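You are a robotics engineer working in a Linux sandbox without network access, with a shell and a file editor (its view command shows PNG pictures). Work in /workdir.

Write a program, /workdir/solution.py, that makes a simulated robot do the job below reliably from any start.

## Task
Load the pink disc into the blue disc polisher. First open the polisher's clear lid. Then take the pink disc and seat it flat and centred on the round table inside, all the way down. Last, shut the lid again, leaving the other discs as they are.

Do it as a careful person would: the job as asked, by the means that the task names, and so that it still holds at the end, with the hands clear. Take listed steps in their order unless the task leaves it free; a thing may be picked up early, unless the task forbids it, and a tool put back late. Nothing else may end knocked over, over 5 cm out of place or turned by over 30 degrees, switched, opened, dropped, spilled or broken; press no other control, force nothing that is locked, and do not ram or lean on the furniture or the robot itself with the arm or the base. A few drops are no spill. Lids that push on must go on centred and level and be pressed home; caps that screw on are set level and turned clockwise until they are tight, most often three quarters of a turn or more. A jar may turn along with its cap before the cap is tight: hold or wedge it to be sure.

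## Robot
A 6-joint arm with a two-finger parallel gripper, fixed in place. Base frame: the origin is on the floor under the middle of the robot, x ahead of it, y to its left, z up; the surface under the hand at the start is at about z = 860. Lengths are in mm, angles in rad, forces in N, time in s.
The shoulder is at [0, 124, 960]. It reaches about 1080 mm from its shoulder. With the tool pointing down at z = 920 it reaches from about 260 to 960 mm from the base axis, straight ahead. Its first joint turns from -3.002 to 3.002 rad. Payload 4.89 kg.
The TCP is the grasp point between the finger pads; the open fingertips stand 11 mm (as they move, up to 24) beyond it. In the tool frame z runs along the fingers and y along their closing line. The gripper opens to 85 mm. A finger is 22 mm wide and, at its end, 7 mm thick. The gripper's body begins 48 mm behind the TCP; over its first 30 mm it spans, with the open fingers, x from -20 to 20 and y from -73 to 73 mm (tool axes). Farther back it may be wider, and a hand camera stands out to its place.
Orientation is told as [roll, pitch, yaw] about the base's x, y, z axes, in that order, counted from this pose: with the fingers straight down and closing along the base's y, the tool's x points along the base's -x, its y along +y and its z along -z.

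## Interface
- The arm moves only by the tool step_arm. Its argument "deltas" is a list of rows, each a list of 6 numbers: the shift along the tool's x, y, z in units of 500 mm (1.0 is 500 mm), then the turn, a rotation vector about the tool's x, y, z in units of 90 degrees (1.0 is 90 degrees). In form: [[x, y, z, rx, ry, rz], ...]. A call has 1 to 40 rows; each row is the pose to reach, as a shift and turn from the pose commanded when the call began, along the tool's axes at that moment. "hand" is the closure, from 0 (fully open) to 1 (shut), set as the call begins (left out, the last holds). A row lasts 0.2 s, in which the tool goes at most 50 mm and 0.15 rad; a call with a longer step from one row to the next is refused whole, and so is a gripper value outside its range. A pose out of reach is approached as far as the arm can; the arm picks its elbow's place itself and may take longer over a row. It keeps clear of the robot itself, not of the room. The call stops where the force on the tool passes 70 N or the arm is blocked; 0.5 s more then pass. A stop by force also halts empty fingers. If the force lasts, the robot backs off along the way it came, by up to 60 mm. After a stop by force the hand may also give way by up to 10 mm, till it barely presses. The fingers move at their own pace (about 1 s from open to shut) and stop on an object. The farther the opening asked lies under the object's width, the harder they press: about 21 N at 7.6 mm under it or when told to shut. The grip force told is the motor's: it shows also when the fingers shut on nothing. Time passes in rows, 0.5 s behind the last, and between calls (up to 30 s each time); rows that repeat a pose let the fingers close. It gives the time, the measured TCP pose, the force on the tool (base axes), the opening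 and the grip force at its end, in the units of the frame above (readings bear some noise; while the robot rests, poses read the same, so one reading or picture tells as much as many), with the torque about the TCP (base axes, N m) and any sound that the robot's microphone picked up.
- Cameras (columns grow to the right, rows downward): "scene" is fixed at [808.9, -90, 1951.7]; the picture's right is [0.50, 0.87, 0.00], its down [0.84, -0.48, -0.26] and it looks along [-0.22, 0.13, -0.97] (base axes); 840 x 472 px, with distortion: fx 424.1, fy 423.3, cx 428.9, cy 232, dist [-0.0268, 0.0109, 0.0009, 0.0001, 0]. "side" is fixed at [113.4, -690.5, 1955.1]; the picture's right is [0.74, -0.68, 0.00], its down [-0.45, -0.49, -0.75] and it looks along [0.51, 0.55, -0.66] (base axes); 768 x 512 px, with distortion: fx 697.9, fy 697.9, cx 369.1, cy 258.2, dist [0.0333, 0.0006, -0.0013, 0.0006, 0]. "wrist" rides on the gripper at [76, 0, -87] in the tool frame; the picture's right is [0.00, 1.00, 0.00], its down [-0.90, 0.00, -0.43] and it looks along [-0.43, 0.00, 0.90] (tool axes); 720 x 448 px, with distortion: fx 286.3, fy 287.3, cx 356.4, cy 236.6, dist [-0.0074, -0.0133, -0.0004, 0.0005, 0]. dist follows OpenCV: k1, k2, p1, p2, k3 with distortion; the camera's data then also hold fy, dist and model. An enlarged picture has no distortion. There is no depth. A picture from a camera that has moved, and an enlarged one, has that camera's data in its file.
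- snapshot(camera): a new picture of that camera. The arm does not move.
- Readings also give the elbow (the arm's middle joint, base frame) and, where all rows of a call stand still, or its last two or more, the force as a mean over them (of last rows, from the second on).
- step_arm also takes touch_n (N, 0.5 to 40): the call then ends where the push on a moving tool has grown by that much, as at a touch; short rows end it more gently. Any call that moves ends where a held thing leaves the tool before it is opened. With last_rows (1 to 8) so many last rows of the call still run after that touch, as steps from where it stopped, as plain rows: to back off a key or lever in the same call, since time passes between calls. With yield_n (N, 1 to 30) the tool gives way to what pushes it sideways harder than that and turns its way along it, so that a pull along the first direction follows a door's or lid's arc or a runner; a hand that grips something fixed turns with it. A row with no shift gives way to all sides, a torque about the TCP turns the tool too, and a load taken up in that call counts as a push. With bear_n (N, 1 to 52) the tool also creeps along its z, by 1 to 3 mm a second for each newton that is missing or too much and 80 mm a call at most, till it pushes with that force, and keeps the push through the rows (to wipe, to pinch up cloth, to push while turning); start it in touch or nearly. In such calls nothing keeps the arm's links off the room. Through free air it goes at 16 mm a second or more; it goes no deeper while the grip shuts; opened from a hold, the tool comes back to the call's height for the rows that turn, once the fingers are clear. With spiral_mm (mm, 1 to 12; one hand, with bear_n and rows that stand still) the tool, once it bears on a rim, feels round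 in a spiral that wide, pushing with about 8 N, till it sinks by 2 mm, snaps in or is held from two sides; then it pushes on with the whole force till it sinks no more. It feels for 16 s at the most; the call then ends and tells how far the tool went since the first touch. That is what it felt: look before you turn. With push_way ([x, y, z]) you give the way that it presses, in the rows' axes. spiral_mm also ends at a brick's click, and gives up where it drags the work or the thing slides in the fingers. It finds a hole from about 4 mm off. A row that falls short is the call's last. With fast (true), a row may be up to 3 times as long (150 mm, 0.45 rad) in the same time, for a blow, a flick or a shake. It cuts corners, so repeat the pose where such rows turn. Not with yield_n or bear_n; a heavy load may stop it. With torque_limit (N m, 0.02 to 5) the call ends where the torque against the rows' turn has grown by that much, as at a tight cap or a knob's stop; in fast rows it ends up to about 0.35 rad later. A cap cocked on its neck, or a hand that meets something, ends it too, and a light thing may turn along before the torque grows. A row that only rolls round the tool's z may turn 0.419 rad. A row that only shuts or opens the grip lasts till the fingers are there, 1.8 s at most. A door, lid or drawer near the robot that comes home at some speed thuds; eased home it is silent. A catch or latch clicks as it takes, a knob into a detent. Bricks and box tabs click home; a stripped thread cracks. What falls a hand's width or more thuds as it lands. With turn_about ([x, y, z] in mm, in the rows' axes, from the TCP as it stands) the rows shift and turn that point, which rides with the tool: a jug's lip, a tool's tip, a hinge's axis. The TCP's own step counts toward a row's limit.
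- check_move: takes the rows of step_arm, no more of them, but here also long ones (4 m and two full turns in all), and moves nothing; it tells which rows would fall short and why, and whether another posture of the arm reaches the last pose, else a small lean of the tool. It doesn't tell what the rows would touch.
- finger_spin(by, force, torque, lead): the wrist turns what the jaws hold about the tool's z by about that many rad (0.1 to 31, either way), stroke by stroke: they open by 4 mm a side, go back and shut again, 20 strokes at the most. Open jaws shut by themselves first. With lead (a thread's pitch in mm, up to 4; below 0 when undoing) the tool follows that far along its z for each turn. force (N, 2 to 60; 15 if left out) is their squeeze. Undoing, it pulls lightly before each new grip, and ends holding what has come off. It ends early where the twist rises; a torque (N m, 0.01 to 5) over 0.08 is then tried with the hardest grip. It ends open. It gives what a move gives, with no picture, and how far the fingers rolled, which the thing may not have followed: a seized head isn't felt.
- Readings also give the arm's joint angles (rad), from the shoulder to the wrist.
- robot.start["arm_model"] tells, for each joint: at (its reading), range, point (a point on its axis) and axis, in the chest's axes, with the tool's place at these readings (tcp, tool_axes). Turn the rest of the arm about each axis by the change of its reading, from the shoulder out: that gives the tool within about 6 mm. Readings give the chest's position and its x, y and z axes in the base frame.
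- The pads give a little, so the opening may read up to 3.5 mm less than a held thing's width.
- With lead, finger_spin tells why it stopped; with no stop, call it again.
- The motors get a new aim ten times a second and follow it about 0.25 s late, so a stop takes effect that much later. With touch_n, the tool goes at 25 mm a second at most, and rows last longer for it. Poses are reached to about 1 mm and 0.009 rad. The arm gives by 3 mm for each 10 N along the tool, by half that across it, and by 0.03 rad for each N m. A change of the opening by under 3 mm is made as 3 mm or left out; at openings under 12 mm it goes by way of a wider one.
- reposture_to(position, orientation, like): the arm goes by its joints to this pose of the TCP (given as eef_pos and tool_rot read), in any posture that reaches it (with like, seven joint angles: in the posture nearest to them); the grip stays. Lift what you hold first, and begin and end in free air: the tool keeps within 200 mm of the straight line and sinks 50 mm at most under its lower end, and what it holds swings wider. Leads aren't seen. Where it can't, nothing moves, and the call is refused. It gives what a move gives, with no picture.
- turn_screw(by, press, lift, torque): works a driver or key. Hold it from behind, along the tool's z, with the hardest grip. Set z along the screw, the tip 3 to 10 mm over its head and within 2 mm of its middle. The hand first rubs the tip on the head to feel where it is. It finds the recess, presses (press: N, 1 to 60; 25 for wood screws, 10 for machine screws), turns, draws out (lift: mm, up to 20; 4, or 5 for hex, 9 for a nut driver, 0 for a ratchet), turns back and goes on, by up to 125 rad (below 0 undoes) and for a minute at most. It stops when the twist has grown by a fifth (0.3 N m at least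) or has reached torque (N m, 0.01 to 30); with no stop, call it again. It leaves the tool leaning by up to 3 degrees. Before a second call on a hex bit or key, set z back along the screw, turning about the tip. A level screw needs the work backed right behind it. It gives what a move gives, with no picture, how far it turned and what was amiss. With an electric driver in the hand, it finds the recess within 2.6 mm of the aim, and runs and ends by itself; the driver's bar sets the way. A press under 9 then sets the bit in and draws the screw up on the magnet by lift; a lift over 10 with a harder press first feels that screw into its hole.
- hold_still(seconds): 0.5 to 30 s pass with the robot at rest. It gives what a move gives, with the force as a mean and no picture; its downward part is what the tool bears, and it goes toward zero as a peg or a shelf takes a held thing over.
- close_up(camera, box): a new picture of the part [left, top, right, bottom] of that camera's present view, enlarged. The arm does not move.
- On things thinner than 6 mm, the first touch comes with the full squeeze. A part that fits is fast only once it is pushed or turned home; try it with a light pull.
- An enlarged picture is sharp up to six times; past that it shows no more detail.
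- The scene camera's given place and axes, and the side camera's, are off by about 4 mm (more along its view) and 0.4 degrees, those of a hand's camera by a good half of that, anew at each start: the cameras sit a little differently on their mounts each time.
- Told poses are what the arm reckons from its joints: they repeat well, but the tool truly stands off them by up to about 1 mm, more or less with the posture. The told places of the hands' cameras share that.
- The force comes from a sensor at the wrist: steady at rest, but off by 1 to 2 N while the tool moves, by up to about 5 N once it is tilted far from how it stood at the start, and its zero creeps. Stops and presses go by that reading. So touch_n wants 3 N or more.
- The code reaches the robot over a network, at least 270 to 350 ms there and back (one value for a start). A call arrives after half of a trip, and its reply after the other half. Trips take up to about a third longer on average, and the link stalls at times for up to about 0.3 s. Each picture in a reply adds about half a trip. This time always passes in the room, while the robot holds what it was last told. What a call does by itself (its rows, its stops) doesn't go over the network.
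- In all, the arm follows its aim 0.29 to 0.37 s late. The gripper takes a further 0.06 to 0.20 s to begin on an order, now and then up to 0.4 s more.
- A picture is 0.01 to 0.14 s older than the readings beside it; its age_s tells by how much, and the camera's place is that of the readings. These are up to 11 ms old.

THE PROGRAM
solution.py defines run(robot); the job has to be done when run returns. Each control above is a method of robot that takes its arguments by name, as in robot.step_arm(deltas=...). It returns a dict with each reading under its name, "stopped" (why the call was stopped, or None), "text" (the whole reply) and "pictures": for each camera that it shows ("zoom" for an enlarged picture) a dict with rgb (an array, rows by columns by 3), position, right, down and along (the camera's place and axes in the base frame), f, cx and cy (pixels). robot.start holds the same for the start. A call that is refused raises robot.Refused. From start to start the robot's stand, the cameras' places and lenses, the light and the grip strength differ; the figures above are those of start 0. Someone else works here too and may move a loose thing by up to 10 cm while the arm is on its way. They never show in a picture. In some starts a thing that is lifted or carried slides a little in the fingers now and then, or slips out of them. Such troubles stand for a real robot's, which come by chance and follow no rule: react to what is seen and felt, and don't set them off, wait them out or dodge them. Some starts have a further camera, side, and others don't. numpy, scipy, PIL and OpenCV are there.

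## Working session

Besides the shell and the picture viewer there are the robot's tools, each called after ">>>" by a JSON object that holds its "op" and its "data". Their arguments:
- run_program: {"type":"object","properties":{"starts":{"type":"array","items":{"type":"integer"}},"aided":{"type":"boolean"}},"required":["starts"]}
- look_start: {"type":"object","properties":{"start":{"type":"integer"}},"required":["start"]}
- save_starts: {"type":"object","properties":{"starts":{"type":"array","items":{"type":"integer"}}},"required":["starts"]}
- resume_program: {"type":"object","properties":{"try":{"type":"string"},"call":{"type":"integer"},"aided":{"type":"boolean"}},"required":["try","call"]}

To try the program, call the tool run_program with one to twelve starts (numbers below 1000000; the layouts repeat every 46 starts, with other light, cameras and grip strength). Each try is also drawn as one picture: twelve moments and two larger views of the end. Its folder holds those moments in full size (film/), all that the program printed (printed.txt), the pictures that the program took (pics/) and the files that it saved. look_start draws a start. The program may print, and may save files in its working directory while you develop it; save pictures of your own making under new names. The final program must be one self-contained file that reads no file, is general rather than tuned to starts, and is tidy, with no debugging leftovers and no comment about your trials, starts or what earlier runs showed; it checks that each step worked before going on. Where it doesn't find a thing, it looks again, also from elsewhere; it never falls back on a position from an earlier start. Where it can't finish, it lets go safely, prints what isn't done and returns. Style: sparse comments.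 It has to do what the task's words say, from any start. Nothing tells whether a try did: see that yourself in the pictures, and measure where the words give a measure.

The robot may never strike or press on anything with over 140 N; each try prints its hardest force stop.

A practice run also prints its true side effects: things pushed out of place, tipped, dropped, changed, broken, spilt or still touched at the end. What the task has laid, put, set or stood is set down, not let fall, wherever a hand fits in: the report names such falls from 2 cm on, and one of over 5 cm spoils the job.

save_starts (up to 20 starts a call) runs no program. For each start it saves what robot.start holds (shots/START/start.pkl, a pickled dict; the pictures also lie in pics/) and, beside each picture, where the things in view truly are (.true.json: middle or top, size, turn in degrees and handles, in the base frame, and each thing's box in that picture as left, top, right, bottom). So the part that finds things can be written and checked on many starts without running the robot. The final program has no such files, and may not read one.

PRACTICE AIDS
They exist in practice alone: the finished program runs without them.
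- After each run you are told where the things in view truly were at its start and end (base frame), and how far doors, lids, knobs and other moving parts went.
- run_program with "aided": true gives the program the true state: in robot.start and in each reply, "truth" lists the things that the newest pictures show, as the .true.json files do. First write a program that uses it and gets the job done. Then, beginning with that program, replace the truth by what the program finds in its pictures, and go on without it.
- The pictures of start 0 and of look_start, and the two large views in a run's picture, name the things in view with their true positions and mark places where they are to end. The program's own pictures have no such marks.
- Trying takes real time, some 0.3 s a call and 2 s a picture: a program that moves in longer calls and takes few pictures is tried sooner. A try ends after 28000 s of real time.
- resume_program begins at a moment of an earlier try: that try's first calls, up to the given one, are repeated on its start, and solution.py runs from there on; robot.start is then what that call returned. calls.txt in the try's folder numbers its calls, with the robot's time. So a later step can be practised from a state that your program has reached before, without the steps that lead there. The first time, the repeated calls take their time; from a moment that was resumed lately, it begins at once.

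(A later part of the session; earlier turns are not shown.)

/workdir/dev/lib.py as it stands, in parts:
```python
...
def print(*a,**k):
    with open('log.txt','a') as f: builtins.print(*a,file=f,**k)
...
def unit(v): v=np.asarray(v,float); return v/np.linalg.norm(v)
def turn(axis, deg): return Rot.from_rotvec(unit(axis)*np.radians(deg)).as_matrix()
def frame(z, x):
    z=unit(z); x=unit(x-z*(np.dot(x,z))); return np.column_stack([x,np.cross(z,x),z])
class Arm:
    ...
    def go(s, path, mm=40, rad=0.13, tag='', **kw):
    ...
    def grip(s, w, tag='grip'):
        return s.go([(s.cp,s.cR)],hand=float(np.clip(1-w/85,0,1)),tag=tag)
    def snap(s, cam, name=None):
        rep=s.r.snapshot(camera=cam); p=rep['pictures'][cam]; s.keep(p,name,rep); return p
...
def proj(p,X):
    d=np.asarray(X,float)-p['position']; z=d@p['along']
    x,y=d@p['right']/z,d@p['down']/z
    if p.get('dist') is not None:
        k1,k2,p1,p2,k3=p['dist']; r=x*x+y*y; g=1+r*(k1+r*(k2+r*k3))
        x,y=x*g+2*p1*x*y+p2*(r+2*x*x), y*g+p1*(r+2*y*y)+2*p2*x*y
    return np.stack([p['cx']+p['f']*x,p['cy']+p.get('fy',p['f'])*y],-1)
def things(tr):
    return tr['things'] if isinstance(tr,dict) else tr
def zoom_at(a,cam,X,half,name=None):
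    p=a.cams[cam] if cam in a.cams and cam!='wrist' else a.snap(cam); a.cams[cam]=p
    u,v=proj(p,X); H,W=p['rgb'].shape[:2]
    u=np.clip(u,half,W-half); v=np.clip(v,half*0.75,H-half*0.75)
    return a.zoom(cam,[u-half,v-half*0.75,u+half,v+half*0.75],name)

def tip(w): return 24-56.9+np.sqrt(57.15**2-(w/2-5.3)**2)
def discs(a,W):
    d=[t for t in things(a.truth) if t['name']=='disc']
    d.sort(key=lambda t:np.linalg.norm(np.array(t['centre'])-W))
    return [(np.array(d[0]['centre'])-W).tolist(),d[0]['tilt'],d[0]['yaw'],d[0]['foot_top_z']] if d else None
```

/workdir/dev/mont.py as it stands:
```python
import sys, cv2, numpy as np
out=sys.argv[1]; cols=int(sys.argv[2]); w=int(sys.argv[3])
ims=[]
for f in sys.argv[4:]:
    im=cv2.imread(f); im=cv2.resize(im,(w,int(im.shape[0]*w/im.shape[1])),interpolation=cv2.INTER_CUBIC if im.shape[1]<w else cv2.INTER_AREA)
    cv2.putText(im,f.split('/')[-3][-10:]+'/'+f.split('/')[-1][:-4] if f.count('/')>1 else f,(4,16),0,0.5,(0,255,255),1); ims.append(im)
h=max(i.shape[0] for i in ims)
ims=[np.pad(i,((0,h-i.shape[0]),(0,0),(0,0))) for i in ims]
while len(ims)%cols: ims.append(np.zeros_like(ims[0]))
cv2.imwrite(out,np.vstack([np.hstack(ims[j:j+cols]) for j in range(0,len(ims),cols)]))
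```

```bash
cd /workdir; cat runs/010_start6/log.txt; tail -2 runs/010_start6/calls.txt
```

```text
pre 3.8 [ 718.   133.4 1000.4] err 0.4 f [-0.4  2.9  1.5] w 21.3 0.1  
in 5.9 [729.9 145.6 975.8] err 0.4 f [-0.5  2.6  2.2] w 21.3 0.0  
grip 7.7 [729.8 145.5 975.7] err 0.5 f [-0.3  2.8  1.6] w 8.0 18.8  
lid0 11.8 [ 780.7  196.4 1073.6] err 1.0 f [ 0.6  1.9 -1. ] w 8.0 19.0  
[48.1]
lid50 16.4 [ 870.4  285.8 1086.7] err 0.5 f [-1.4  1.2 -0.5] w 8.4 19.1  
[98.3]
grip 19.1 [ 870.8  286.  1086.9] err 0.1 f [0.4 1.8 0.6] w 20.3 0.0  
out 20.3 [ 870.7  286.2 1112.3] err 0.8 f [0.3 1.9 0.1] w 20.3 0.0  
away 22.4 [ 757.8  173.1 1152.3] err 0.7 f [0.2 2.3 0.1] w 20.3 0.1  
[96.1]
over 27.8 [ 816.9  -92.2 1130.4] err 1.0 f [0.3 0.8 0.2] w 24.5 0.0  
over 29.8 [ 831.5 -158.9 1125.4] err 0.8 f [ 0.5  0.6 -0.2] w 24.5 0.0  
over 31.3 [ 868.1 -122.2 1035.9] err 0.3 f [0.4 0.4 0. ] w 24.5 0.1  
down 33.2 [ 869.1 -121.4  968.2] err 0.4 f [0.5 0.3 0.3] w 24.5 0.1  
grip 35.0 [ 869.1 -121.4  968. ] err 0.4 f [0.2 0.5 0.1] w 1.8 17.2  
lift 36.9 [ 868.1 -121.1 1015.9] err 0.6 f [ 0.4  0.4 -0.2] w 1.8 16.8  
lift 38.7 [ 866.8 -123.  1136.1] err 0.2 f [-0.3  0.8 -0.3] w 1.8 16.5  
carry 43.6 [ 785.   201.5 1094.5] err 0.5 f [ 0.   0.  -0.1] w 1.8 16.4  
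carry 44.7 [ 785.2  201.  1056.7] err 0.4 f [ 0.4  0.3 -0.1] w 1.8 16.6  
touch 49.6 [ 785.3  201.3 1018.8] err 1.0 f [0.  0.3 2.7] w 1.8 16.1  
touch 51.0 [ 785.2  201.2 1018.8] err 6.8 f [0.6 0.2 1.5] w 1.8 16.6 stopped in row 3: the force on the tool changed by as much as was asked; the commanded pose now lies on the row's line, as far along as the tool got 
[[1.0, 10.0, 60.0], 90, -180.0, [917.0, 1037.0]] tcp above 101.79999999999995
24 51.0 s step_arm
25 51.4 s snapshot
```

```bash
cd /workdir/dev; cat > e8.py <<'E'
def run(robot):
    a=Arm(robot)
    W=np.array([785,191,917.]); u=unit([1,1,0]); v=unit([-1,1,0])
    d=np.array([0,1.,0]); x=np.cross(Z,d)
    def way(deg): return d*np.cos(np.radians(deg))-Z*np.sin(np.radians(deg))
    L=a.p[2]-W[2]
    def held(r,al,h=1.5): return W+d*r+Z*h-way(al)*L, frame(way(al),x)
    def look(n):
        zoom_at(a,'side',W+Z*20,55); print('   ',n,discs(a,W))
    al=45
    a.go([held(10,90,3)]+[held(10+48*k,90+(al-90)*k,3) for k in np.linspace(0.1,1,10)]+[held(58,al,1.2)],tag='tilt')
    look('tilted')
    E=W+d*58
    def at(C,th,w,s):
        z=way(th); R=frame(z,x); ydown=-R[:,1]
        return C+z*s-z*tip(w)-ydown*w/2, R
    def edge(al): return E-way(al)*120
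    s0=120-(L-24)
    w=8
    a.grip(w); look('open')
    a.go([at(edge(43),45,w,14)],tag='draw',mm=5); look('drawn')
    w=32
    a.grip(w); look('open2')
    for al_,th in [(25,47),(15,50),(8.5,55),(8.5,70)]:
        a.go([at(edge(al_),th,w,14)],tag=f'low{al_},{th}',mm=5,rad=0.05)
        look('')
    for o in (4,8,12):
        a.go([at(edge(8.5)-d*o,70,w,14)],tag=f'out{o}',mm=2)
        look('')
E
cat lib.py e8.py > ../solution.py
```

```text
(no output)
```

>>> {"op": "resume_program", "data": {"try": "010_start6", "call": 25, "aided": true}}

```text
start 6: the program ran to its end; ended at 78 s after 23 calls; force stops 0; side effects: none; picture: runs/011_start6/film.png
truly, at the start (base frame, mm): disc polisher lid middle [782.0, 188.0, 940.0], turned to -0.0 degrees (shut 0.0, open 100.0); disc middle [868.0, -122.0, 926.0], turned -45.0 degrees; disc polisher well top [785.0, 191.0, 917.0], turned -45.0 degrees
truly, at the end (base frame, mm): disc polisher lid middle [849.0, 255.0, 1019.0], turned to 96.3 degrees (shut 0.0, open 100.0); disc middle [785.0, 195.0, 918.0], turned 180.0 degrees; disc polisher well top [785.0, 191.0, 917.0], turned -45.0 degrees; disc polisher clean key middle [744.0, 79.0, 939.0], slid to -0.0 (shut 0.0, open 3.0); disc polisher table middle [785.0, 191.0, 914.0], turned to 0.3 degrees (shut 0.0, open 360.0); disc polisher middle [771.0, 177.0, 897.0], turned -45.0 degrees; disc polisher repair key middle [673.0, 150.0, 939.0], slid to -0.0 (shut 0.0, open 3.0); disc polisher cord middle [936.0, 273.0, 876.0]; disc middle [931.0, -59.0, 926.0], turned -45.0 degrees; disc polisher plug middle [985.0, 292.0, 955.0], turned -45.0 degrees; disc middle [900.0, -90.0, 926.0], turned -45.0 degrees; disc stand middle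 [870.0, -120.0, 880.0], turned -45.0 degrees; disc middle [836.0, -154.0, 926.0], turned -45.0 degrees; disc copier verify key middle [542.0, 287.0, 1037.0], slid to -0.0 (shut 0.0, open 3.0); transfer bench third top drawer middle [802.0, -47.0, 692.0], slid to 0.0 (shut 0.0, open 400.0); disc middle [804.0, -186.0, 926.0], turned -45.0 degrees
truly, parts that move: disc polisher lid turns from 0 (shut) to 100 (open) degrees: -0 at the start, -0 to 98.4 on the way, 96.3 at the end; disc polisher repair key slides from 0 (shut) to 3 (open) mm: -0 at the start, -0 to -0 on the way, -0 at the end; disc polisher clean key slides from 0 (shut) to 3 (open) mm: -0 at the start, -0 to -0 on the way, -0 at the end; disc copier verify key slides from 0 (shut) to 3 (open) mm: -0 at the start, -0 to -0 on the way, -0 at the end; disc copier upper tray slides from 0 (shut) to 150 (open) mm: 0 at the start, 0 to 0 on the way, 0 at the end; disc copier lower tray slides from 0 (shut) to 150 (open) mm: 0 at the start, 0 to 0 on the way, 0 at the end; disc copier copy key slides from 0 (shut) to 3 (open) mm: -0 at the start, -0 to -0 on the way, -0 at the end; transfer bench third top drawer slides from 0 (shut) to 400 (open) mm: 0 at the start, 0 to 0 on the way, 0 at the end
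```

```bash
cd /workdir; cat runs/011_start6/log.txt; tail -1 runs/011_start6/calls.txt;  python3 dev/mont.py /tmp/m.png 4 420 runs/011_start6/pics/*zoom.png
```

```text
tilt 54.9 [784.9 177.1 990. ] err 0.2 f [-1.4 -0.5  0.6] w 1.8 16.4  
    tilted [[0.0, 15.0, 43.0], 45, 180.0, [917.0, 1004.0]]
grip 57.6 [784.9 177.1 990. ] err 0.2 f [-1.1 -0.4  0.6] w 8.0 0.2  
    open [[0.0, 14.0, 42.0], 43, 180.0, [917.0, 1001.0]]
draw 60.2 [ 784.5  156.5 1008.7] err 0.6 f [-0.7 -0.1  0.3] w 8.0 0.1  
    drawn [[0.0, 13.0, 42.0], 43, 180.0, [917.0, 1001.0]]
grip 62.5 [ 784.5  156.6 1008.5] err 0.7 f [-0.5 -0.1  0.2] w 31.8 0.1  
    open2 [[0.0, 9.0, 37.0], 37, 180.0, [917.0, 991.0]]
low25,47 65.1 [784.4 145.4 985.3] err 0.7 f [-1.3 -0.3  0.7] w 31.8 0.0  
     [[0.0, 4.0, 26.0], 25, 180.0, [917.0, 969.0]]
low15,50 67.5 [784.9 139.2 965.5] err 0.2 f [-0.5 -0.5  0.5] w 31.8 0.1  
     [[0.0, 2.0, 15.0], 14, 180.0, [917.0, 948.0]]
low8.5,55 69.5 [784.7 138.4 951.8] err 0.5 f [-0.4 -0.5  0.8] w 31.8 0.0  
     [[0.0, 2.0, 8.0], 6, 180.0, [917.0, 932.0]]
low8.5,70 72.2 [784.9 142.  949.6] err 0.7 f [-0.4 -0.3  0.2] w 31.8 0.0  
     [[0.0, 4.0, 1.0], 0, 180.0, [917.0, 919.0]]
out4 74.0 [784.5 138.  948.8] err 0.5 f [-0.3  0.4  0. ] w 31.8 0.0  
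     [[0.0, 4.0, 1.0], 0, 180.0, [917.0, 919.0]]
out8 75.8 [784.3 134.4 948.7] err 0.8 f [-0.3 -0.1  0.2] w 31.8 0.3  
     [[0.0, 4.0, 1.0], 0, 180.0, [917.0, 919.0]]
out12 77.6 [784.5 130.1 948.8] err 0.5 f [-0.2  0.2 -0.3] w 31.8 0.0  
     [[0.0, 4.0, 1.0], 0, 180.0, [917.0, 919.0]]
48 77.9 s close_up
```

View /tmp/m.png

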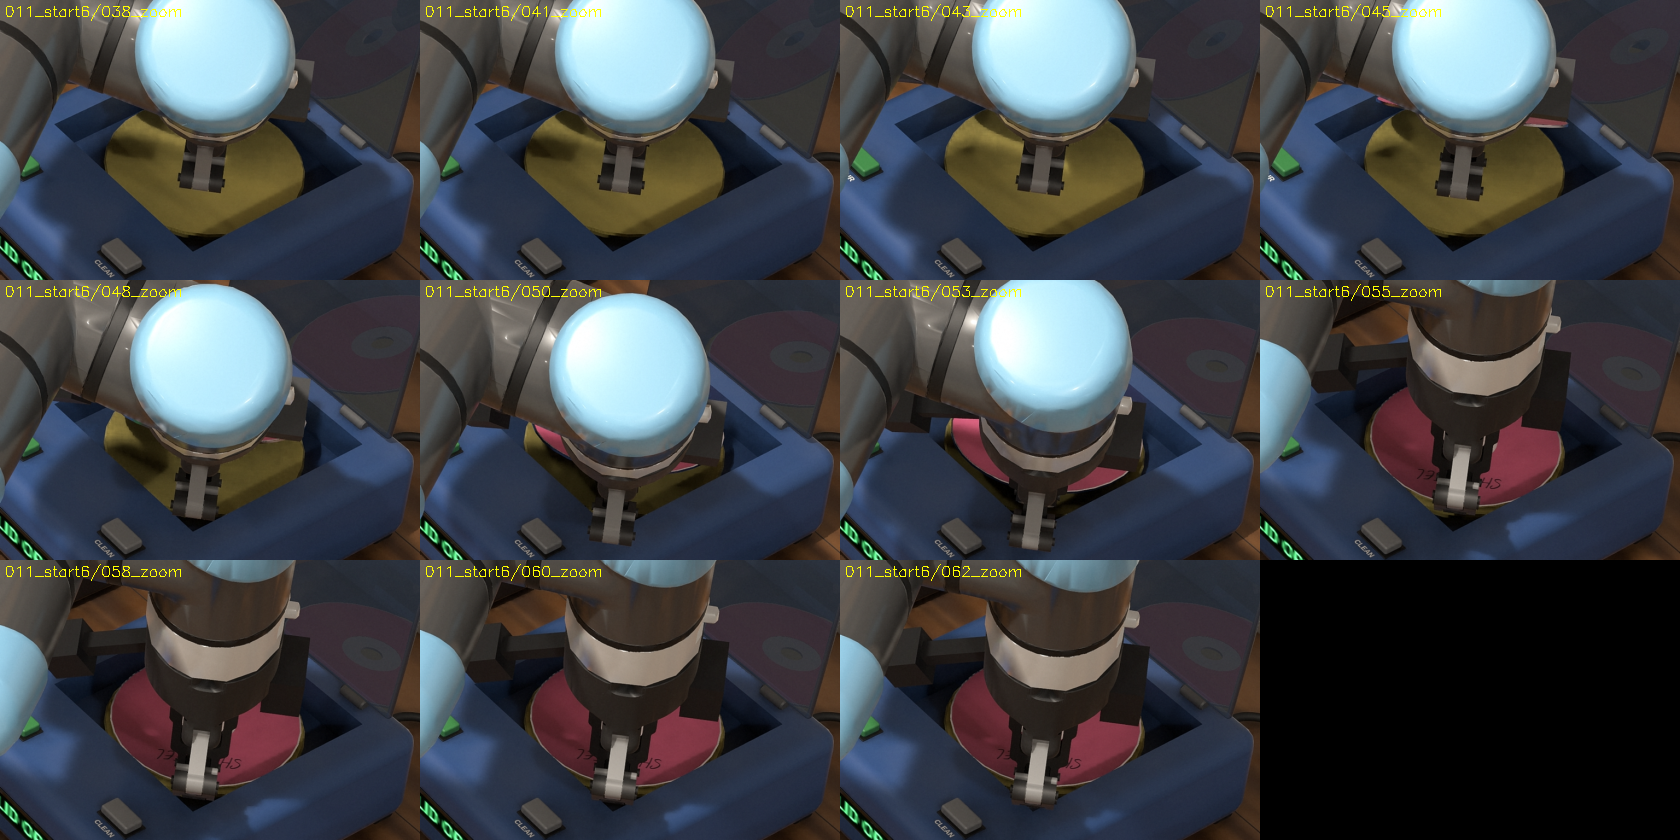

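```bash
cd /workdir/dev; cat > e9.py <<'E'
def lidnow(a):
    a.snap('scene')
    return [t['now'] for t in things(a.truth) if t['name']=='disc polisher lid']
def run(robot):
    a=Arm(robot)
    W=np.array([785,191,917.]); u=unit([1,1,0]); v=unit([-1,1,0])
    d=np.array([0,1.,0]); x=np.cross(Z,d); Rv=frame(-Z,x)
    a.go([(a.p-a.R[:,2]*50,a.R),(W+Z*110,Rv)],tag='up')
    a.grip(85)
    zoom_at(a,'wrist',W,150,'w_disc'); print(discs(a,W))
    for w,sh in [(50,np.array([0,-4,0.])),(50,np.array([3,0,0.])),(0,np.array([-3,0,0.]))]:
        a.go([(W+Z*(2+tip(w)+6),Rv)],hand=1-w/85,tag='near')
        a.go([(W+Z*(2+tip(w)-4),Rv)],tag='touch',mm=1,touch_n=4)
        a.go([(a.cp+sh,Rv)],tag='drag',mm=1)
        a.go([(a.cp+Z*10,Rv),(W+Z*110,Rv)],tag='lift')
        a.snap('wrist'); print(discs(a,W))
    P=W+u*79+Z*20; H=W-u*64+Z*49
    def hand(th, back=0):
        bar=P+turn(v,th)@(H-P)
        pitch=55+th*0.37
        z=u*np.cos(np.radians(pitch))-Z*np.sin(np.radians(pitch))
        zz=z*np.cos(np.radians(28))-v*np.sin(np.radians(28))
        return bar-zz*(14+back), frame(zz,v)
    p,R=hand(97,45)
    a.go([(p-u*150,R),(p,R)],hand=1-22/85,tag='over')
    a.snap('wrist','w_bar')
    a.go([hand(97)],tag='in',touch_n=8)
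    a.grip(4)
    a.go([hand(t) for t in np.arange(94,3,-3)],tag='shut'); print(lidnow(a))
    a.go([hand(t) for t in np.arange(3,-1.1,-1)],tag='home'); print(lidnow(a))
    a.grip(21)
    a.go([hand(0,40),hand(0,200)],tag='away'); print(lidnow(a))
    a.go([(W-u*150+Z*220,frame(-Z,-u))],hand=0)
    zoom_at(a,'wrist',W-u*30,130,'w_end')
E
cat lib.py e9.py > ../solution.py
```

```text
(no output)
```

>>> {"op": "resume_program", "data": {"try": "011_start6", "call": 48, "aided": true}}

```text
start 6: the program ran to its end; ended at 137 s after 34 calls; force stops 0; side effects: none; picture: runs/012_start6/film.png
truly, at the start (base frame, mm): disc polisher lid middle [782.0, 188.0, 940.0], turned to -0.0 degrees (shut 0.0, open 100.0); disc middle [868.0, -122.0, 926.0], turned -45.0 degrees; disc polisher well top [785.0, 191.0, 917.0], turned -45.0 degrees
truly, at the end (base frame, mm): disc polisher lid middle [782.0, 188.0, 940.0], turned to -0.0 degrees (shut 0.0, open 100.0); disc middle [785.0, 195.0, 918.0], turned 179.0 degrees; disc polisher well top [785.0, 191.0, 917.0], turned -45.0 degrees; disc polisher clean key middle [744.0, 79.0, 939.0], slid to -0.0 (shut 0.0, open 3.0); disc polisher repair key middle [673.0, 150.0, 939.0], slid to -0.0 (shut 0.0, open 3.0); disc copier verify key middle [542.0, 287.0, 1037.0], slid to -0.0 (shut 0.0, open 3.0); disc polisher table middle [785.0, 191.0, 914.0], turned to -0.3 degrees (shut 0.0, open 360.0); disc polisher middle [771.0, 177.0, 897.0], turned -45.0 degrees; disc copier copy key middle [485.0, 344.0, 1037.0], slid to -0.0 (shut 0.0, open 3.0); disc copier upper tray middle [552.0, 354.0, 968.0], slid to 0.0 (shut 0.0, open 150.0); disc middle [900.0, -90.0, 926.0], turned -45.0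 degrees; disc middle [836.0, -154.0, 926.0], turned -45.0 degrees; disc middle [931.0, -59.0, 926.0], turned -45.0 degrees; disc copier middle [601.0, 403.0, 980.0], turned -45.0 degrees; disc middle [804.0, -186.0, 926.0], turned -45.0 degrees; disc stand middle [870.0, -120.0, 880.0], turned -45.0 degrees
truly, parts that move: disc polisher lid turns from 0 (shut) to 100 (open) degrees: -0 at the start, -0 to 96.9 on the way, -0 at the end; disc polisher table turns from 0 (shut) to 360 (open) degrees: 0.2 at the start, -0.3 to 0.3 on the way, -0.3 at the end; disc polisher repair key slides from 0 (shut) to 3 (open) mm: -0 at the start, -0 to -0 on the way, -0 at the end; disc polisher clean key slides from 0 (shut) to 3 (open) mm: -0 at the start, -0 to -0 on the way, -0 at the end; disc copier verify key slides from 0 (shut) to 3 (open) mm: -0 at the start, -0 to -0 on the way, -0 at the end; disc copier upper tray slides from 0 (shut) to 150 (open) mm: 0 at the start, 0 to 0 on the way, 0 at the end; disc copier lower tray slides from 0 (shut) to 150 (open) mm: 0 at the start, 0 to 0 on the way, 0 at the end; transfer bench third top drawer slides from 0 (shut) to 400 (open) mm: 0 at the start, 0 to 0 on the way, 0 at the end
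```

```bash
cd /workdir; cut -c1-120 runs/012_start6/log.txt; python3 - <<'E'
import pickle,cv2,numpy as np
ps=[pickle.load(open(f'/workdir/runs/012_start6/{n}.pkl','rb')) for n in ['w_disc','w_bar','w_end']]
ims=[p['rgb'][:,:,::-1] for p in ps]
ims=[cv2.resize(i,(int(i.shape[1]*420/i.shape[0]),420)) for i in ims]
cv2.imwrite('/tmp/m.png',np.hstack(ims))
E
```

```text
up 80.0 [ 784.8  190.4 1026.8] err 0.7 f [ 0.6  0.5 -0.6] w 31.8 0.0  
grip 82.0 [ 784.6  190.7 1026.9] err 0.5 f [ 0.4 -0.3 -0.1] w 85.0 0.1  
[[0.0, 4.0, 1.0], 0, 180.0, [917.0, 919.0]]
near 85.1 [784.8 190.6 945.9] err 0.5 f [ 0.1 -0.2  0.1] w 50.4 0.1  
touch 87.8 [785.2 190.4 939.7] err 4.0 f [0.3 0.1 0.7] w 50.4 0.2 stopped in row 9: the force on the tool changed by as 
drag 89.5 [784.8 186.6 939.8] err 0.5 f [ 0.6  0.  -0.2] w 50.4 0.0  
lift 91.3 [ 784.5  191.2 1026.9] err 0.5 f [ 0.3  0.  -0.3] w 50.4 0.1  
[[0.0, 4.0, 1.0], 0, 179.0, [917.0, 919.0]]
near 93.2 [784.8 191.  945.3] err 0.5 f [0.3 0.1 0.2] w 50.4 0.1  
touch 96.1 [784.8 191.2 939.6] err 3.9 f [0.3 0.3 1.4] w 50.4 0.2 stopped in row 10: the force on the tool changed by as
drag 97.7 [787.9 190.9 940. ] err 0.5 f [0.  0.5 0.2] w 50.4 0.0  
lift 99.2 [ 784.5  191.3 1026.8] err 0.6 f [-0.3  0.6 -1. ] w 50.4 0.1  
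[[0.0, 4.0, 1.0], 0, 179.0, [917.0, 919.0]]
near 101.7 [784.9 191.2 949. ] err 0.2 f [0.4 0.2 0.2] w 0.0 17.9  
touch 104.5 [785.2 191.2 943. ] err 4.0 f [-0.3  0.3  1.1] w 0.0 13.2 stopped in row 10: the force on the tool changed b
drag 106.1 [781.6 190.6 942.9] err 0.9 f [0.4 0.8 0.3] w 0.0 12.4  
lift 107.6 [ 784.5  190.3 1026.5] err 1.0 f [-0.2  0.  -0.5] w 0.0 18.4  
[[0.0, 4.0, 1.0], 0, 179.0, [917.0, 919.0]]
over 111.4 [ 854.6  299.3 1127.2] err 0.5 f [0.5 1.9 0.5] w 22.0 0.1  
in 114.6 [ 868.8  283.2 1087.2] err 1.3 f [0.5 1.9 0.9] w 22.0 0.0  
grip 116.4 [ 868.6  283.2 1087.4] err 1.3 f [0.6 2.2 1. ] w 8.0 18.3  
shut 121.3 [ 764.7  179.5 1057.2] err 0.7 f [0.1 3.4 0.1] w 8.0 18.7  
shut 124.4 [732. 147. 986.] err 0.3 f [0.6 3.4 1.7] w 8.0 18.6  
[4.2]
home 126.8 [730.1 145.  975.3] err 1.8 f [2.8 3.7 5. ] w 8.0 18.8  
[-0.0]
grip 129.2 [730.1 145.  975.4] err 1.9 f [0.  2.2 1.9] w 21.3 0.0  
away 131.4 [ 591.8  138.6 1120.7] err 1.6 f [-0.1  2.8  1.1] w 21.3 0.1  
[-0.0]
 135.8 [ 679.1   83.7 1136.8] err 1.3 f [0.4 0.2 0. ] w 85.0 0.0  
```

View /tmp/m.png

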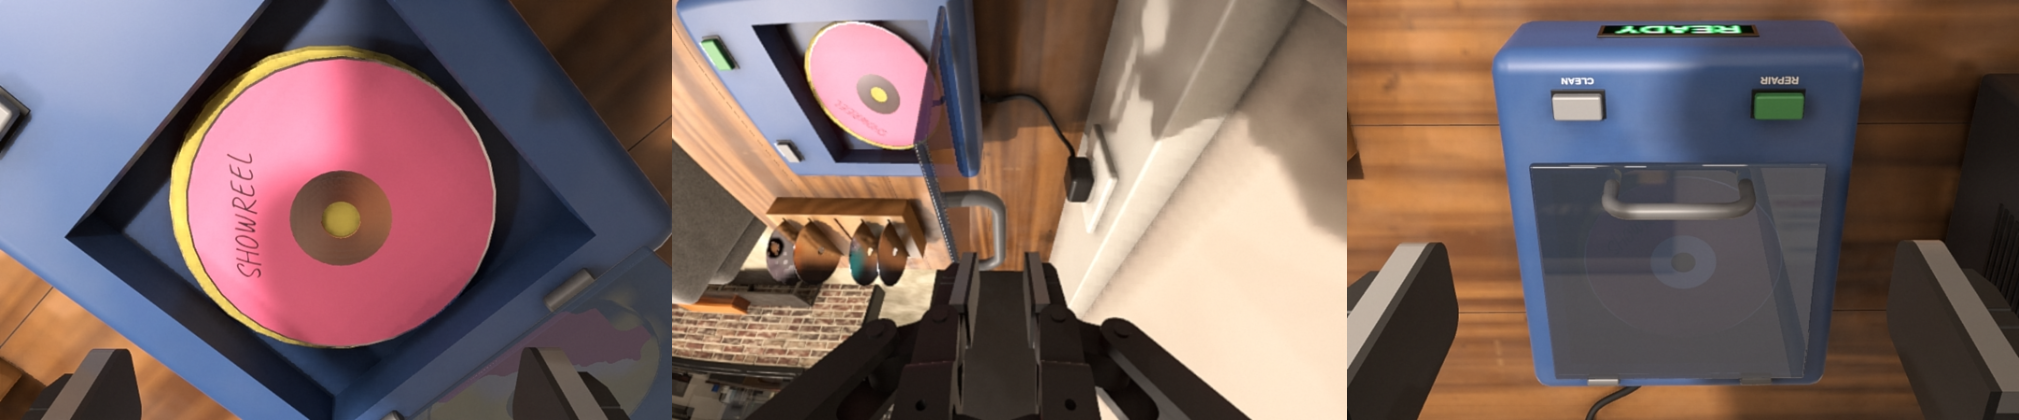

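```bash
cd /workdir/dev; sed -n 48,54p ../runs/012_start6/calls.txt; cat > e10.py <<'E'
def run(robot):
    a=Arm(robot)
    W=np.array([785,191,917.]); u=unit([1,1,0]); v=unit([-1,1,0])
    d=np.array([0,1.,0]); x=np.cross(Z,d); Rv=frame(-Z,x)
    for w,sh,pr in [(50,np.array([0,-4,0.]),1.2),(50,np.array([4,0,0.]),1.2),(0,np.array([-4,0,0.]),1.2),(0,np.array([0,4,0.]),1.2),(0,np.array([0,-8,0.]),2)]:
        a.go([(W+Z*(2+tip(w)+5),Rv)],hand=1-w/85,tag='near')
        a.go([(W+Z*(2+tip(w)-4),Rv)],tag='touch',mm=1,touch_n=4)
        a.go([(a.cp-Z*pr,Rv)],tag='press')
        a.go([(a.cp+sh,Rv)],tag='drag',mm=1)
        a.go([(a.cp+Z*10,Rv),(W+Z*110,Rv)],tag='lift')
        a.snap('wrist'); print(discs(a,W))
E
cat lib.py e10.py > ../solution.py
```

```text
48 77.9 s close_up
49 80.0 s step_arm
50 82.0 s step_arm
51 82.3 s snapshot
52 82.8 s close_up
53 85.1 s step_arm
54 87.8 s step_arm
```

>>> {"op": "resume_program", "data": {"try": "012_start6", "call": 50, "aided": true}}

```text
start 6: the program ran to its end; ended at 129 s after 30 calls; force stops 0; side effects: none; picture: runs/013_start6/film.png
truly, at the start (base frame, mm): disc polisher lid middle [782.0, 188.0, 940.0], turned to -0.0 degrees (shut 0.0, open 100.0); disc middle [868.0, -122.0, 926.0], turned -45.0 degrees; disc polisher well top [785.0, 191.0, 917.0], turned -45.0 degrees
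truly, at the end (base frame, mm): disc polisher lid middle [849.0, 255.0, 1019.0], turned to 96.4 degrees (shut 0.0, open 100.0); disc middle [784.0, 194.0, 918.0], turned -159.0 degrees; disc polisher well top [785.0, 191.0, 917.0], turned -45.0 degrees; disc polisher table middle [785.0, 191.0, 914.0], turned to 21.2 degrees (shut 0.0, open 360.0); disc polisher middle [771.0, 177.0, 897.0], turned -45.0 degrees; disc polisher repair key middle [673.0, 150.0, 939.0], slid to -0.0 (shut 0.0, open 3.0); disc polisher clean key middle [744.0, 79.0, 939.0], slid to -0.0 (shut 0.0, open 3.0); disc polisher plug middle [985.0, 292.0, 955.0], turned -45.0 degrees; disc polisher cord middle [936.0, 273.0, 876.0]; disc copier verify key middle [542.0, 287.0, 1037.0], slid to -0.0 (shut 0.0, open 3.0); disc copier middle [601.0, 403.0, 980.0], turned -45.0 degrees; disc copier upper tray middle [552.0, 354.0, 968.0], slid to 0.0 (shut 0.0, open 150.0); disc copier plug middle [787.0, 490.0, 955.0], turned -45.0 degrees; disc middle [931.0, -59.0, 926.0], turned -45.0 degrees; disc middle [900.0, -90.0, 926.0], turned -45.0 degrees; disc copier cord middle [752.0, 481.0, 879.0]
truly, parts that move: disc polisher lid turns from 0 (shut) to 100 (open) degrees: -0 at the start, -0 to 96.4 on the way, 96.4 at the end; disc polisher clean key slides from 0 (shut) to 3 (open) mm: -0 at the start, -0 to -0 on the way, -0 at the end; disc polisher table turns from 0 (shut) to 360 (open) degrees: 0.3 at the start, -0.8 to 21.2 on the way, 21.2 at the end; disc polisher repair key slides from 0 (shut) to 3 (open) mm: -0 at the start, -0 to -0 on the way, -0 at the end; disc copier verify key slides from 0 (shut) to 3 (open) mm: -0 at the start, -0 to -0 on the way, -0 at the end; transfer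 bench third top drawer slides from 0 (shut) to 400 (open) mm: 0 at the start, 0 to 0 on the way, 0 at the end; disc copier upper tray slides from 0 (shut) to 150 (open) mm: 0 at the start, 0 to 0 on the way, 0 at the end; disc copier lower tray slides from 0 (shut) to 150 (open) mm: 0 at the start, 0 to 0 on the way, 0 at the end
```

```bash
cd /workdir; cut -c1-75 runs/013_start6/log.txt | grep -v -e near -e lift
```

```text
touch 86.7 [784.4 190.7 939.9] err 4.2 f [0.1 0.4 0.9] w 50.4 0.8 stopped i
press 87.8 [784.4 190.7 939.8] err 1.1 f [0.1 0.3 2.5] w 50.4 0.3  
drag 89.5 [784.2 187.6 939.7] err 1.4 f [0.6 1.9 2.5] w 50.8 1.3  
[[0.0, 3.0, 1.0], 0, 180.0, [917.0, 919.0]]
touch 95.9 [785.6 190.9 939.9] err 4.2 f [0.2 0.4 1.1] w 50.4 0.1 stopped i
press 97.0 [785.6 191.  939.7] err 1.0 f [0.3 0.1 2. ] w 50.4 0.1  
drag 98.7 [788.2 190.8 939.5] err 1.6 f [-1.5  0.4  3. ] w 50.4 0.8  
[[0.0, 4.0, 1.0], 0, -177.0, [917.0, 919.0]]
touch 105.0 [784.6 191.1 942.7] err 3.7 f [-0.1  0.8  0.9] w 0.0 13.2 stopp
press 106.2 [784.6 191.1 942.6] err 1.1 f [0.4 0.5 2.6] w 0.0 12.4  
drag 107.9 [780.5 190.9 942.7] err 1.2 f [ 1.8 -0.1  2.6] w 0.0 13.0  
[[0.0, 4.0, 1.0], 0, -178.0, [917.0, 919.0]]
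touch 114.1 [785.3 190.8 942.7] err 3.7 f [0.4 0.3 0.8] w 0.0 13.0 stopped 
press 115.2 [785.3 190.8 942.6] err 1.1 f [ 0.  -0.2  2.5] w 0.0 13.2  
drag 117.0 [784.8 193.8 942.8] err 1.7 f [-0.3 -2.2  2.5] w 0.0 13.5  
[[0.0, 4.0, 1.0], 0, 179.0, [917.0, 919.0]]
touch 123.0 [784.7 191.1 942.7] err 3.7 f [0.4 0.6 1.1] w 0.0 13.5 stopped 
press 124.1 [784.5 191.  942.6] err 1.9 f [-1.  -0.6  4.5] w 0.0 13.5  
drag 126.6 [785.1 184.6 942.8] err 2.6 f [0.9 2.1 3.5] w 0.0 13.1  
[[-1.0, 3.0, 1.0], 0, -159.0, [917.0, 919.0]]
```

```bash
cd /workdir/dev; cat > vis0.py <<'E'
import sys; sys.path.insert(0,'/workdir/dev')
from lib import *
import json,glob,time,builtins
print=builtins.print
def channels(pic):
    im=cv2.GaussianBlur(np.asarray(pic['rgb'],np.float32),(0,0),0.7)+1
    return im[...,0],im[...,1],im[...,2]
def blue(pic):
    r,g,b=channels(pic); return (b>1.2*r+3)&(b>1.1*g)
def plan_view(pic,mask,centre,half,step):
    s=np.arange(-half,half+step/2,step)
    X=centre+np.stack([*np.meshgrid(s,s),np.zeros((len(s),len(s)))],-1)
    d=X-pic['position']; ok=d@pic['along']>0.5*np.linalg.norm(d,axis=-1)
    uv=np.where(ok[...,None],proj(pic,X),-9).astype(np.float32)
    return cv2.remap(mask.astype(np.float32),uv[...,0],uv[...,1],cv2.INTER_LINEAR),X
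def spot(pic):
    m,X=plan_view(pic,blue(pic),np.array([500,0,925.]),750,5)
    s=np.arange(-190,191,5.); x,y=np.meshgrid(s,s); best=(0,)
    for yaw in np.radians(np.arange(0,360,6)):
        a=x*np.cos(yaw)+y*np.sin(yaw); b=-x*np.sin(yaw)+y*np.cos(yaw)
        body=(abs(a)<115)&(abs(b)<95); lid=(abs(a-20)<77)&(abs(b)<78)
        ring=(abs(a)<160)&(abs(b)<140)&~((abs(a)<125)&(abs(b)<105))
        k=(body&~lid)/(body&~lid).sum()-0.7*ring/ring.sum()
        sc=cv2.filter2D(m,-1,k.astype(np.float32),borderType=cv2.BORDER_CONSTANT)
        i=np.unravel_index(sc.argmax(),sc.shape)
        if sc[i]>best[0]: best=(sc[i],X[i],yaw)
    return best
if __name__=='__main__':
  for i in range(46):
    s=pickle.load(open(f'../shots/{i}/start.pkl','rb'))
    th={t['name']:t for f in glob.glob(f'../shots/{i}/pics/*.true.json') for t in json.load(open(f))['things']}
    W=np.array(th['disc polisher well']['top']); C=W-unit([1,1,0])*20
    o=f'{i}'
    for c in ('scene','side'):
        p=s['pictures'].get(c)
        if p is None: continue
        b=spot(p); o+=f" | {b[0]:.2f} {np.round((b[1]-C)[:2]).astype(int)} {np.degrees(b[2]):.0f}" if b[0] else ' | none'
        if c=='side':
            D=W+np.array([83,-313,9+45.])-unit([1,1,0])*3; u,v=proj(p,D).astype(int)
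            if 0<=v<p['rgb'].shape[0] and 0<=u<p['rgb'].shape[1] and (p['position']-D)@unit([1,1,0])<-300: o+=f" pink {p['rgb'][v,u]}"
    print(o,end='\n' if i%2 else '   ##  ')
E
time python3 vis0.py
```

```text
0 | 0.81 [-1 -6] 42 | 0.72 [-16  -6] 48 pink [107  57  62]   ##  1 | 0.78 [ 9 -2] 42 | 0.68 [-6 -7] 48 pink [189  79  95]
2 | 0.86 [ 4 -1] 42 | 0.74 [-1 -6] 48 pink [183  81 108]   ##  3 | 0.81 [-5  4] 42 | 0.74 [ -5 -26] 132 pink [167  75  91]
4 | 0.82 [-1 -2] 42 | 0.84 [-1 -7] 48 pink [179  85 117]   ##  5 | 0.75 [ 9 -6] 48 | 0.70 [  9 -11] 42
6 | 0.84 [-1 -2] 48 | 0.71 [-1 -7] 48 pink [190  86 110]   ##  7 | 0.84 [-1 -1] 48 | 0.60 [-1 -6] 48 pink [242  93 105]
8 | 0.86 [ 0 -1] 42 | 0.62 [-20   9] 138   ##  9 | 0.79 [-6 -2] 42 | 0.71 [ 4 -2] 48
10 | 0.86 [-1  4] 42 | 0.76 [ -1 -21] 132   ##  11 | 0.86 [4 3] 48 | 0.87 [-6  3] 42
12 | 0.82 [ 4 -1] 48 | 0.72 [-6 -6] 48 pink [173  77  96]   ##  13 | 0.85 [-5  4] 48 | 0.76 [ -5 -36] 132 pink [205  92 114]
14 | 0.83 [-1 -2] 48 | 0.72 [-1 -2] 48 pink [179  76  94]   ##  15 | 0.87 [-6 -1] 42 | 0.72 [-11 -21] 132 pink [140  53  67]
16 | 0.85 [-1  3] 48 | 0.82 [  4 -27] 132   ##  17 | 0.80 [-1  4] 48 | 0.84 [ -1 -31] 132
18 | 0.84 [ 5 -6] 42 | 0.91 [5 4] 228   ##  19 | 0.83 [4 3] 42 | 0.71 [-261 -797] 0
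20 | 0.62 [-1 -1] 48 | 0.73 [ 4 -1] 48 pink [177  78  93]   ##  21 | 0.83 [-1  3] 42 | 0.83 [-1  8] 42
22 | 0.81 [ 9 -6] 42 | 0.78 [-1 -1] 48   ##  23 | 0.85 [ 0 -1] 48 | 0.85 [ 0 -1] 222
24 | 0.80 [4 8] 48 | 0.67 [-16 -22] 48 pink [173  77  95]   ##  25 | 0.79 [-1 -1] 48 | 0.69 [-21 -26] 48 pink [115  51  62]
26 | 0.84 [ 4 -2] 48 | 0.82 [-6  3] 42   ##  27 | 0.81 [-1  4] 48 | 0.69 [-16 -26] 48 pink [205  90 111]
28 | 0.77 [ 5 -6] 48 | 0.72 [  0 -11] 48 pink [198  86 107]   ##  29 | 0.82 [-1 -2] 48 | 0.82 [ 9 -7] 42
30 | 0.84 [-1  4] 42 | 0.74 [-1 -1] 48 pink [198  90 118]   ##  31 | 0.83 [ 5 -1] 48 | 0.83 [-5 -1] 42
32 | 0.85 [ 4 -7] 42 | 0.65 [ 4 -7] 48   ##  33 | 0.81 [-6 -6] 42 | 0.71 [-1 -6] 48 pink [187  89 109]
34 | 0.81 [-5 -6] 48 | 0.79 [ 0 -1] 48   ##  35 | 0.83 [-1  3] 42 | 0.53 [-1 -2] 42
36 | 0.81 [ 4 -1] 48 | 0.79 [ 9 -1] 42   ##  37 | 0.81 [0 4] 48 | 0.73 [ 5 -6] 48
38 | 0.85 [9 8] 48 | 0.83 [-1 -2] 48   ##  39 | 0.87 [ 0 -6] 42 | 0.80 [5 4] 48
40 | 0.86 [ -1 -12] 48 | 0.82 [  4 -37] 132   ##  41 | 0.89 [-6  3] 42 | 0.78 [-1 -2] 42
42 | 0.66 [4 3] 48 | 0.78 [ -1 -27] 132   ##  43 | 0.84 [ 9 -2] 42 | 0.72 [4 3] 42
44 | 0.84 [-1 -7] 48 | 0.84 [ -1 -32] 132   ##  45 | 0.77 [4 3] 48 | 0.74 [ -1 -17] 48 pink [192  92 117]
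real	0m16.389s
user	0m16.032s
sys	0m0.369s
```

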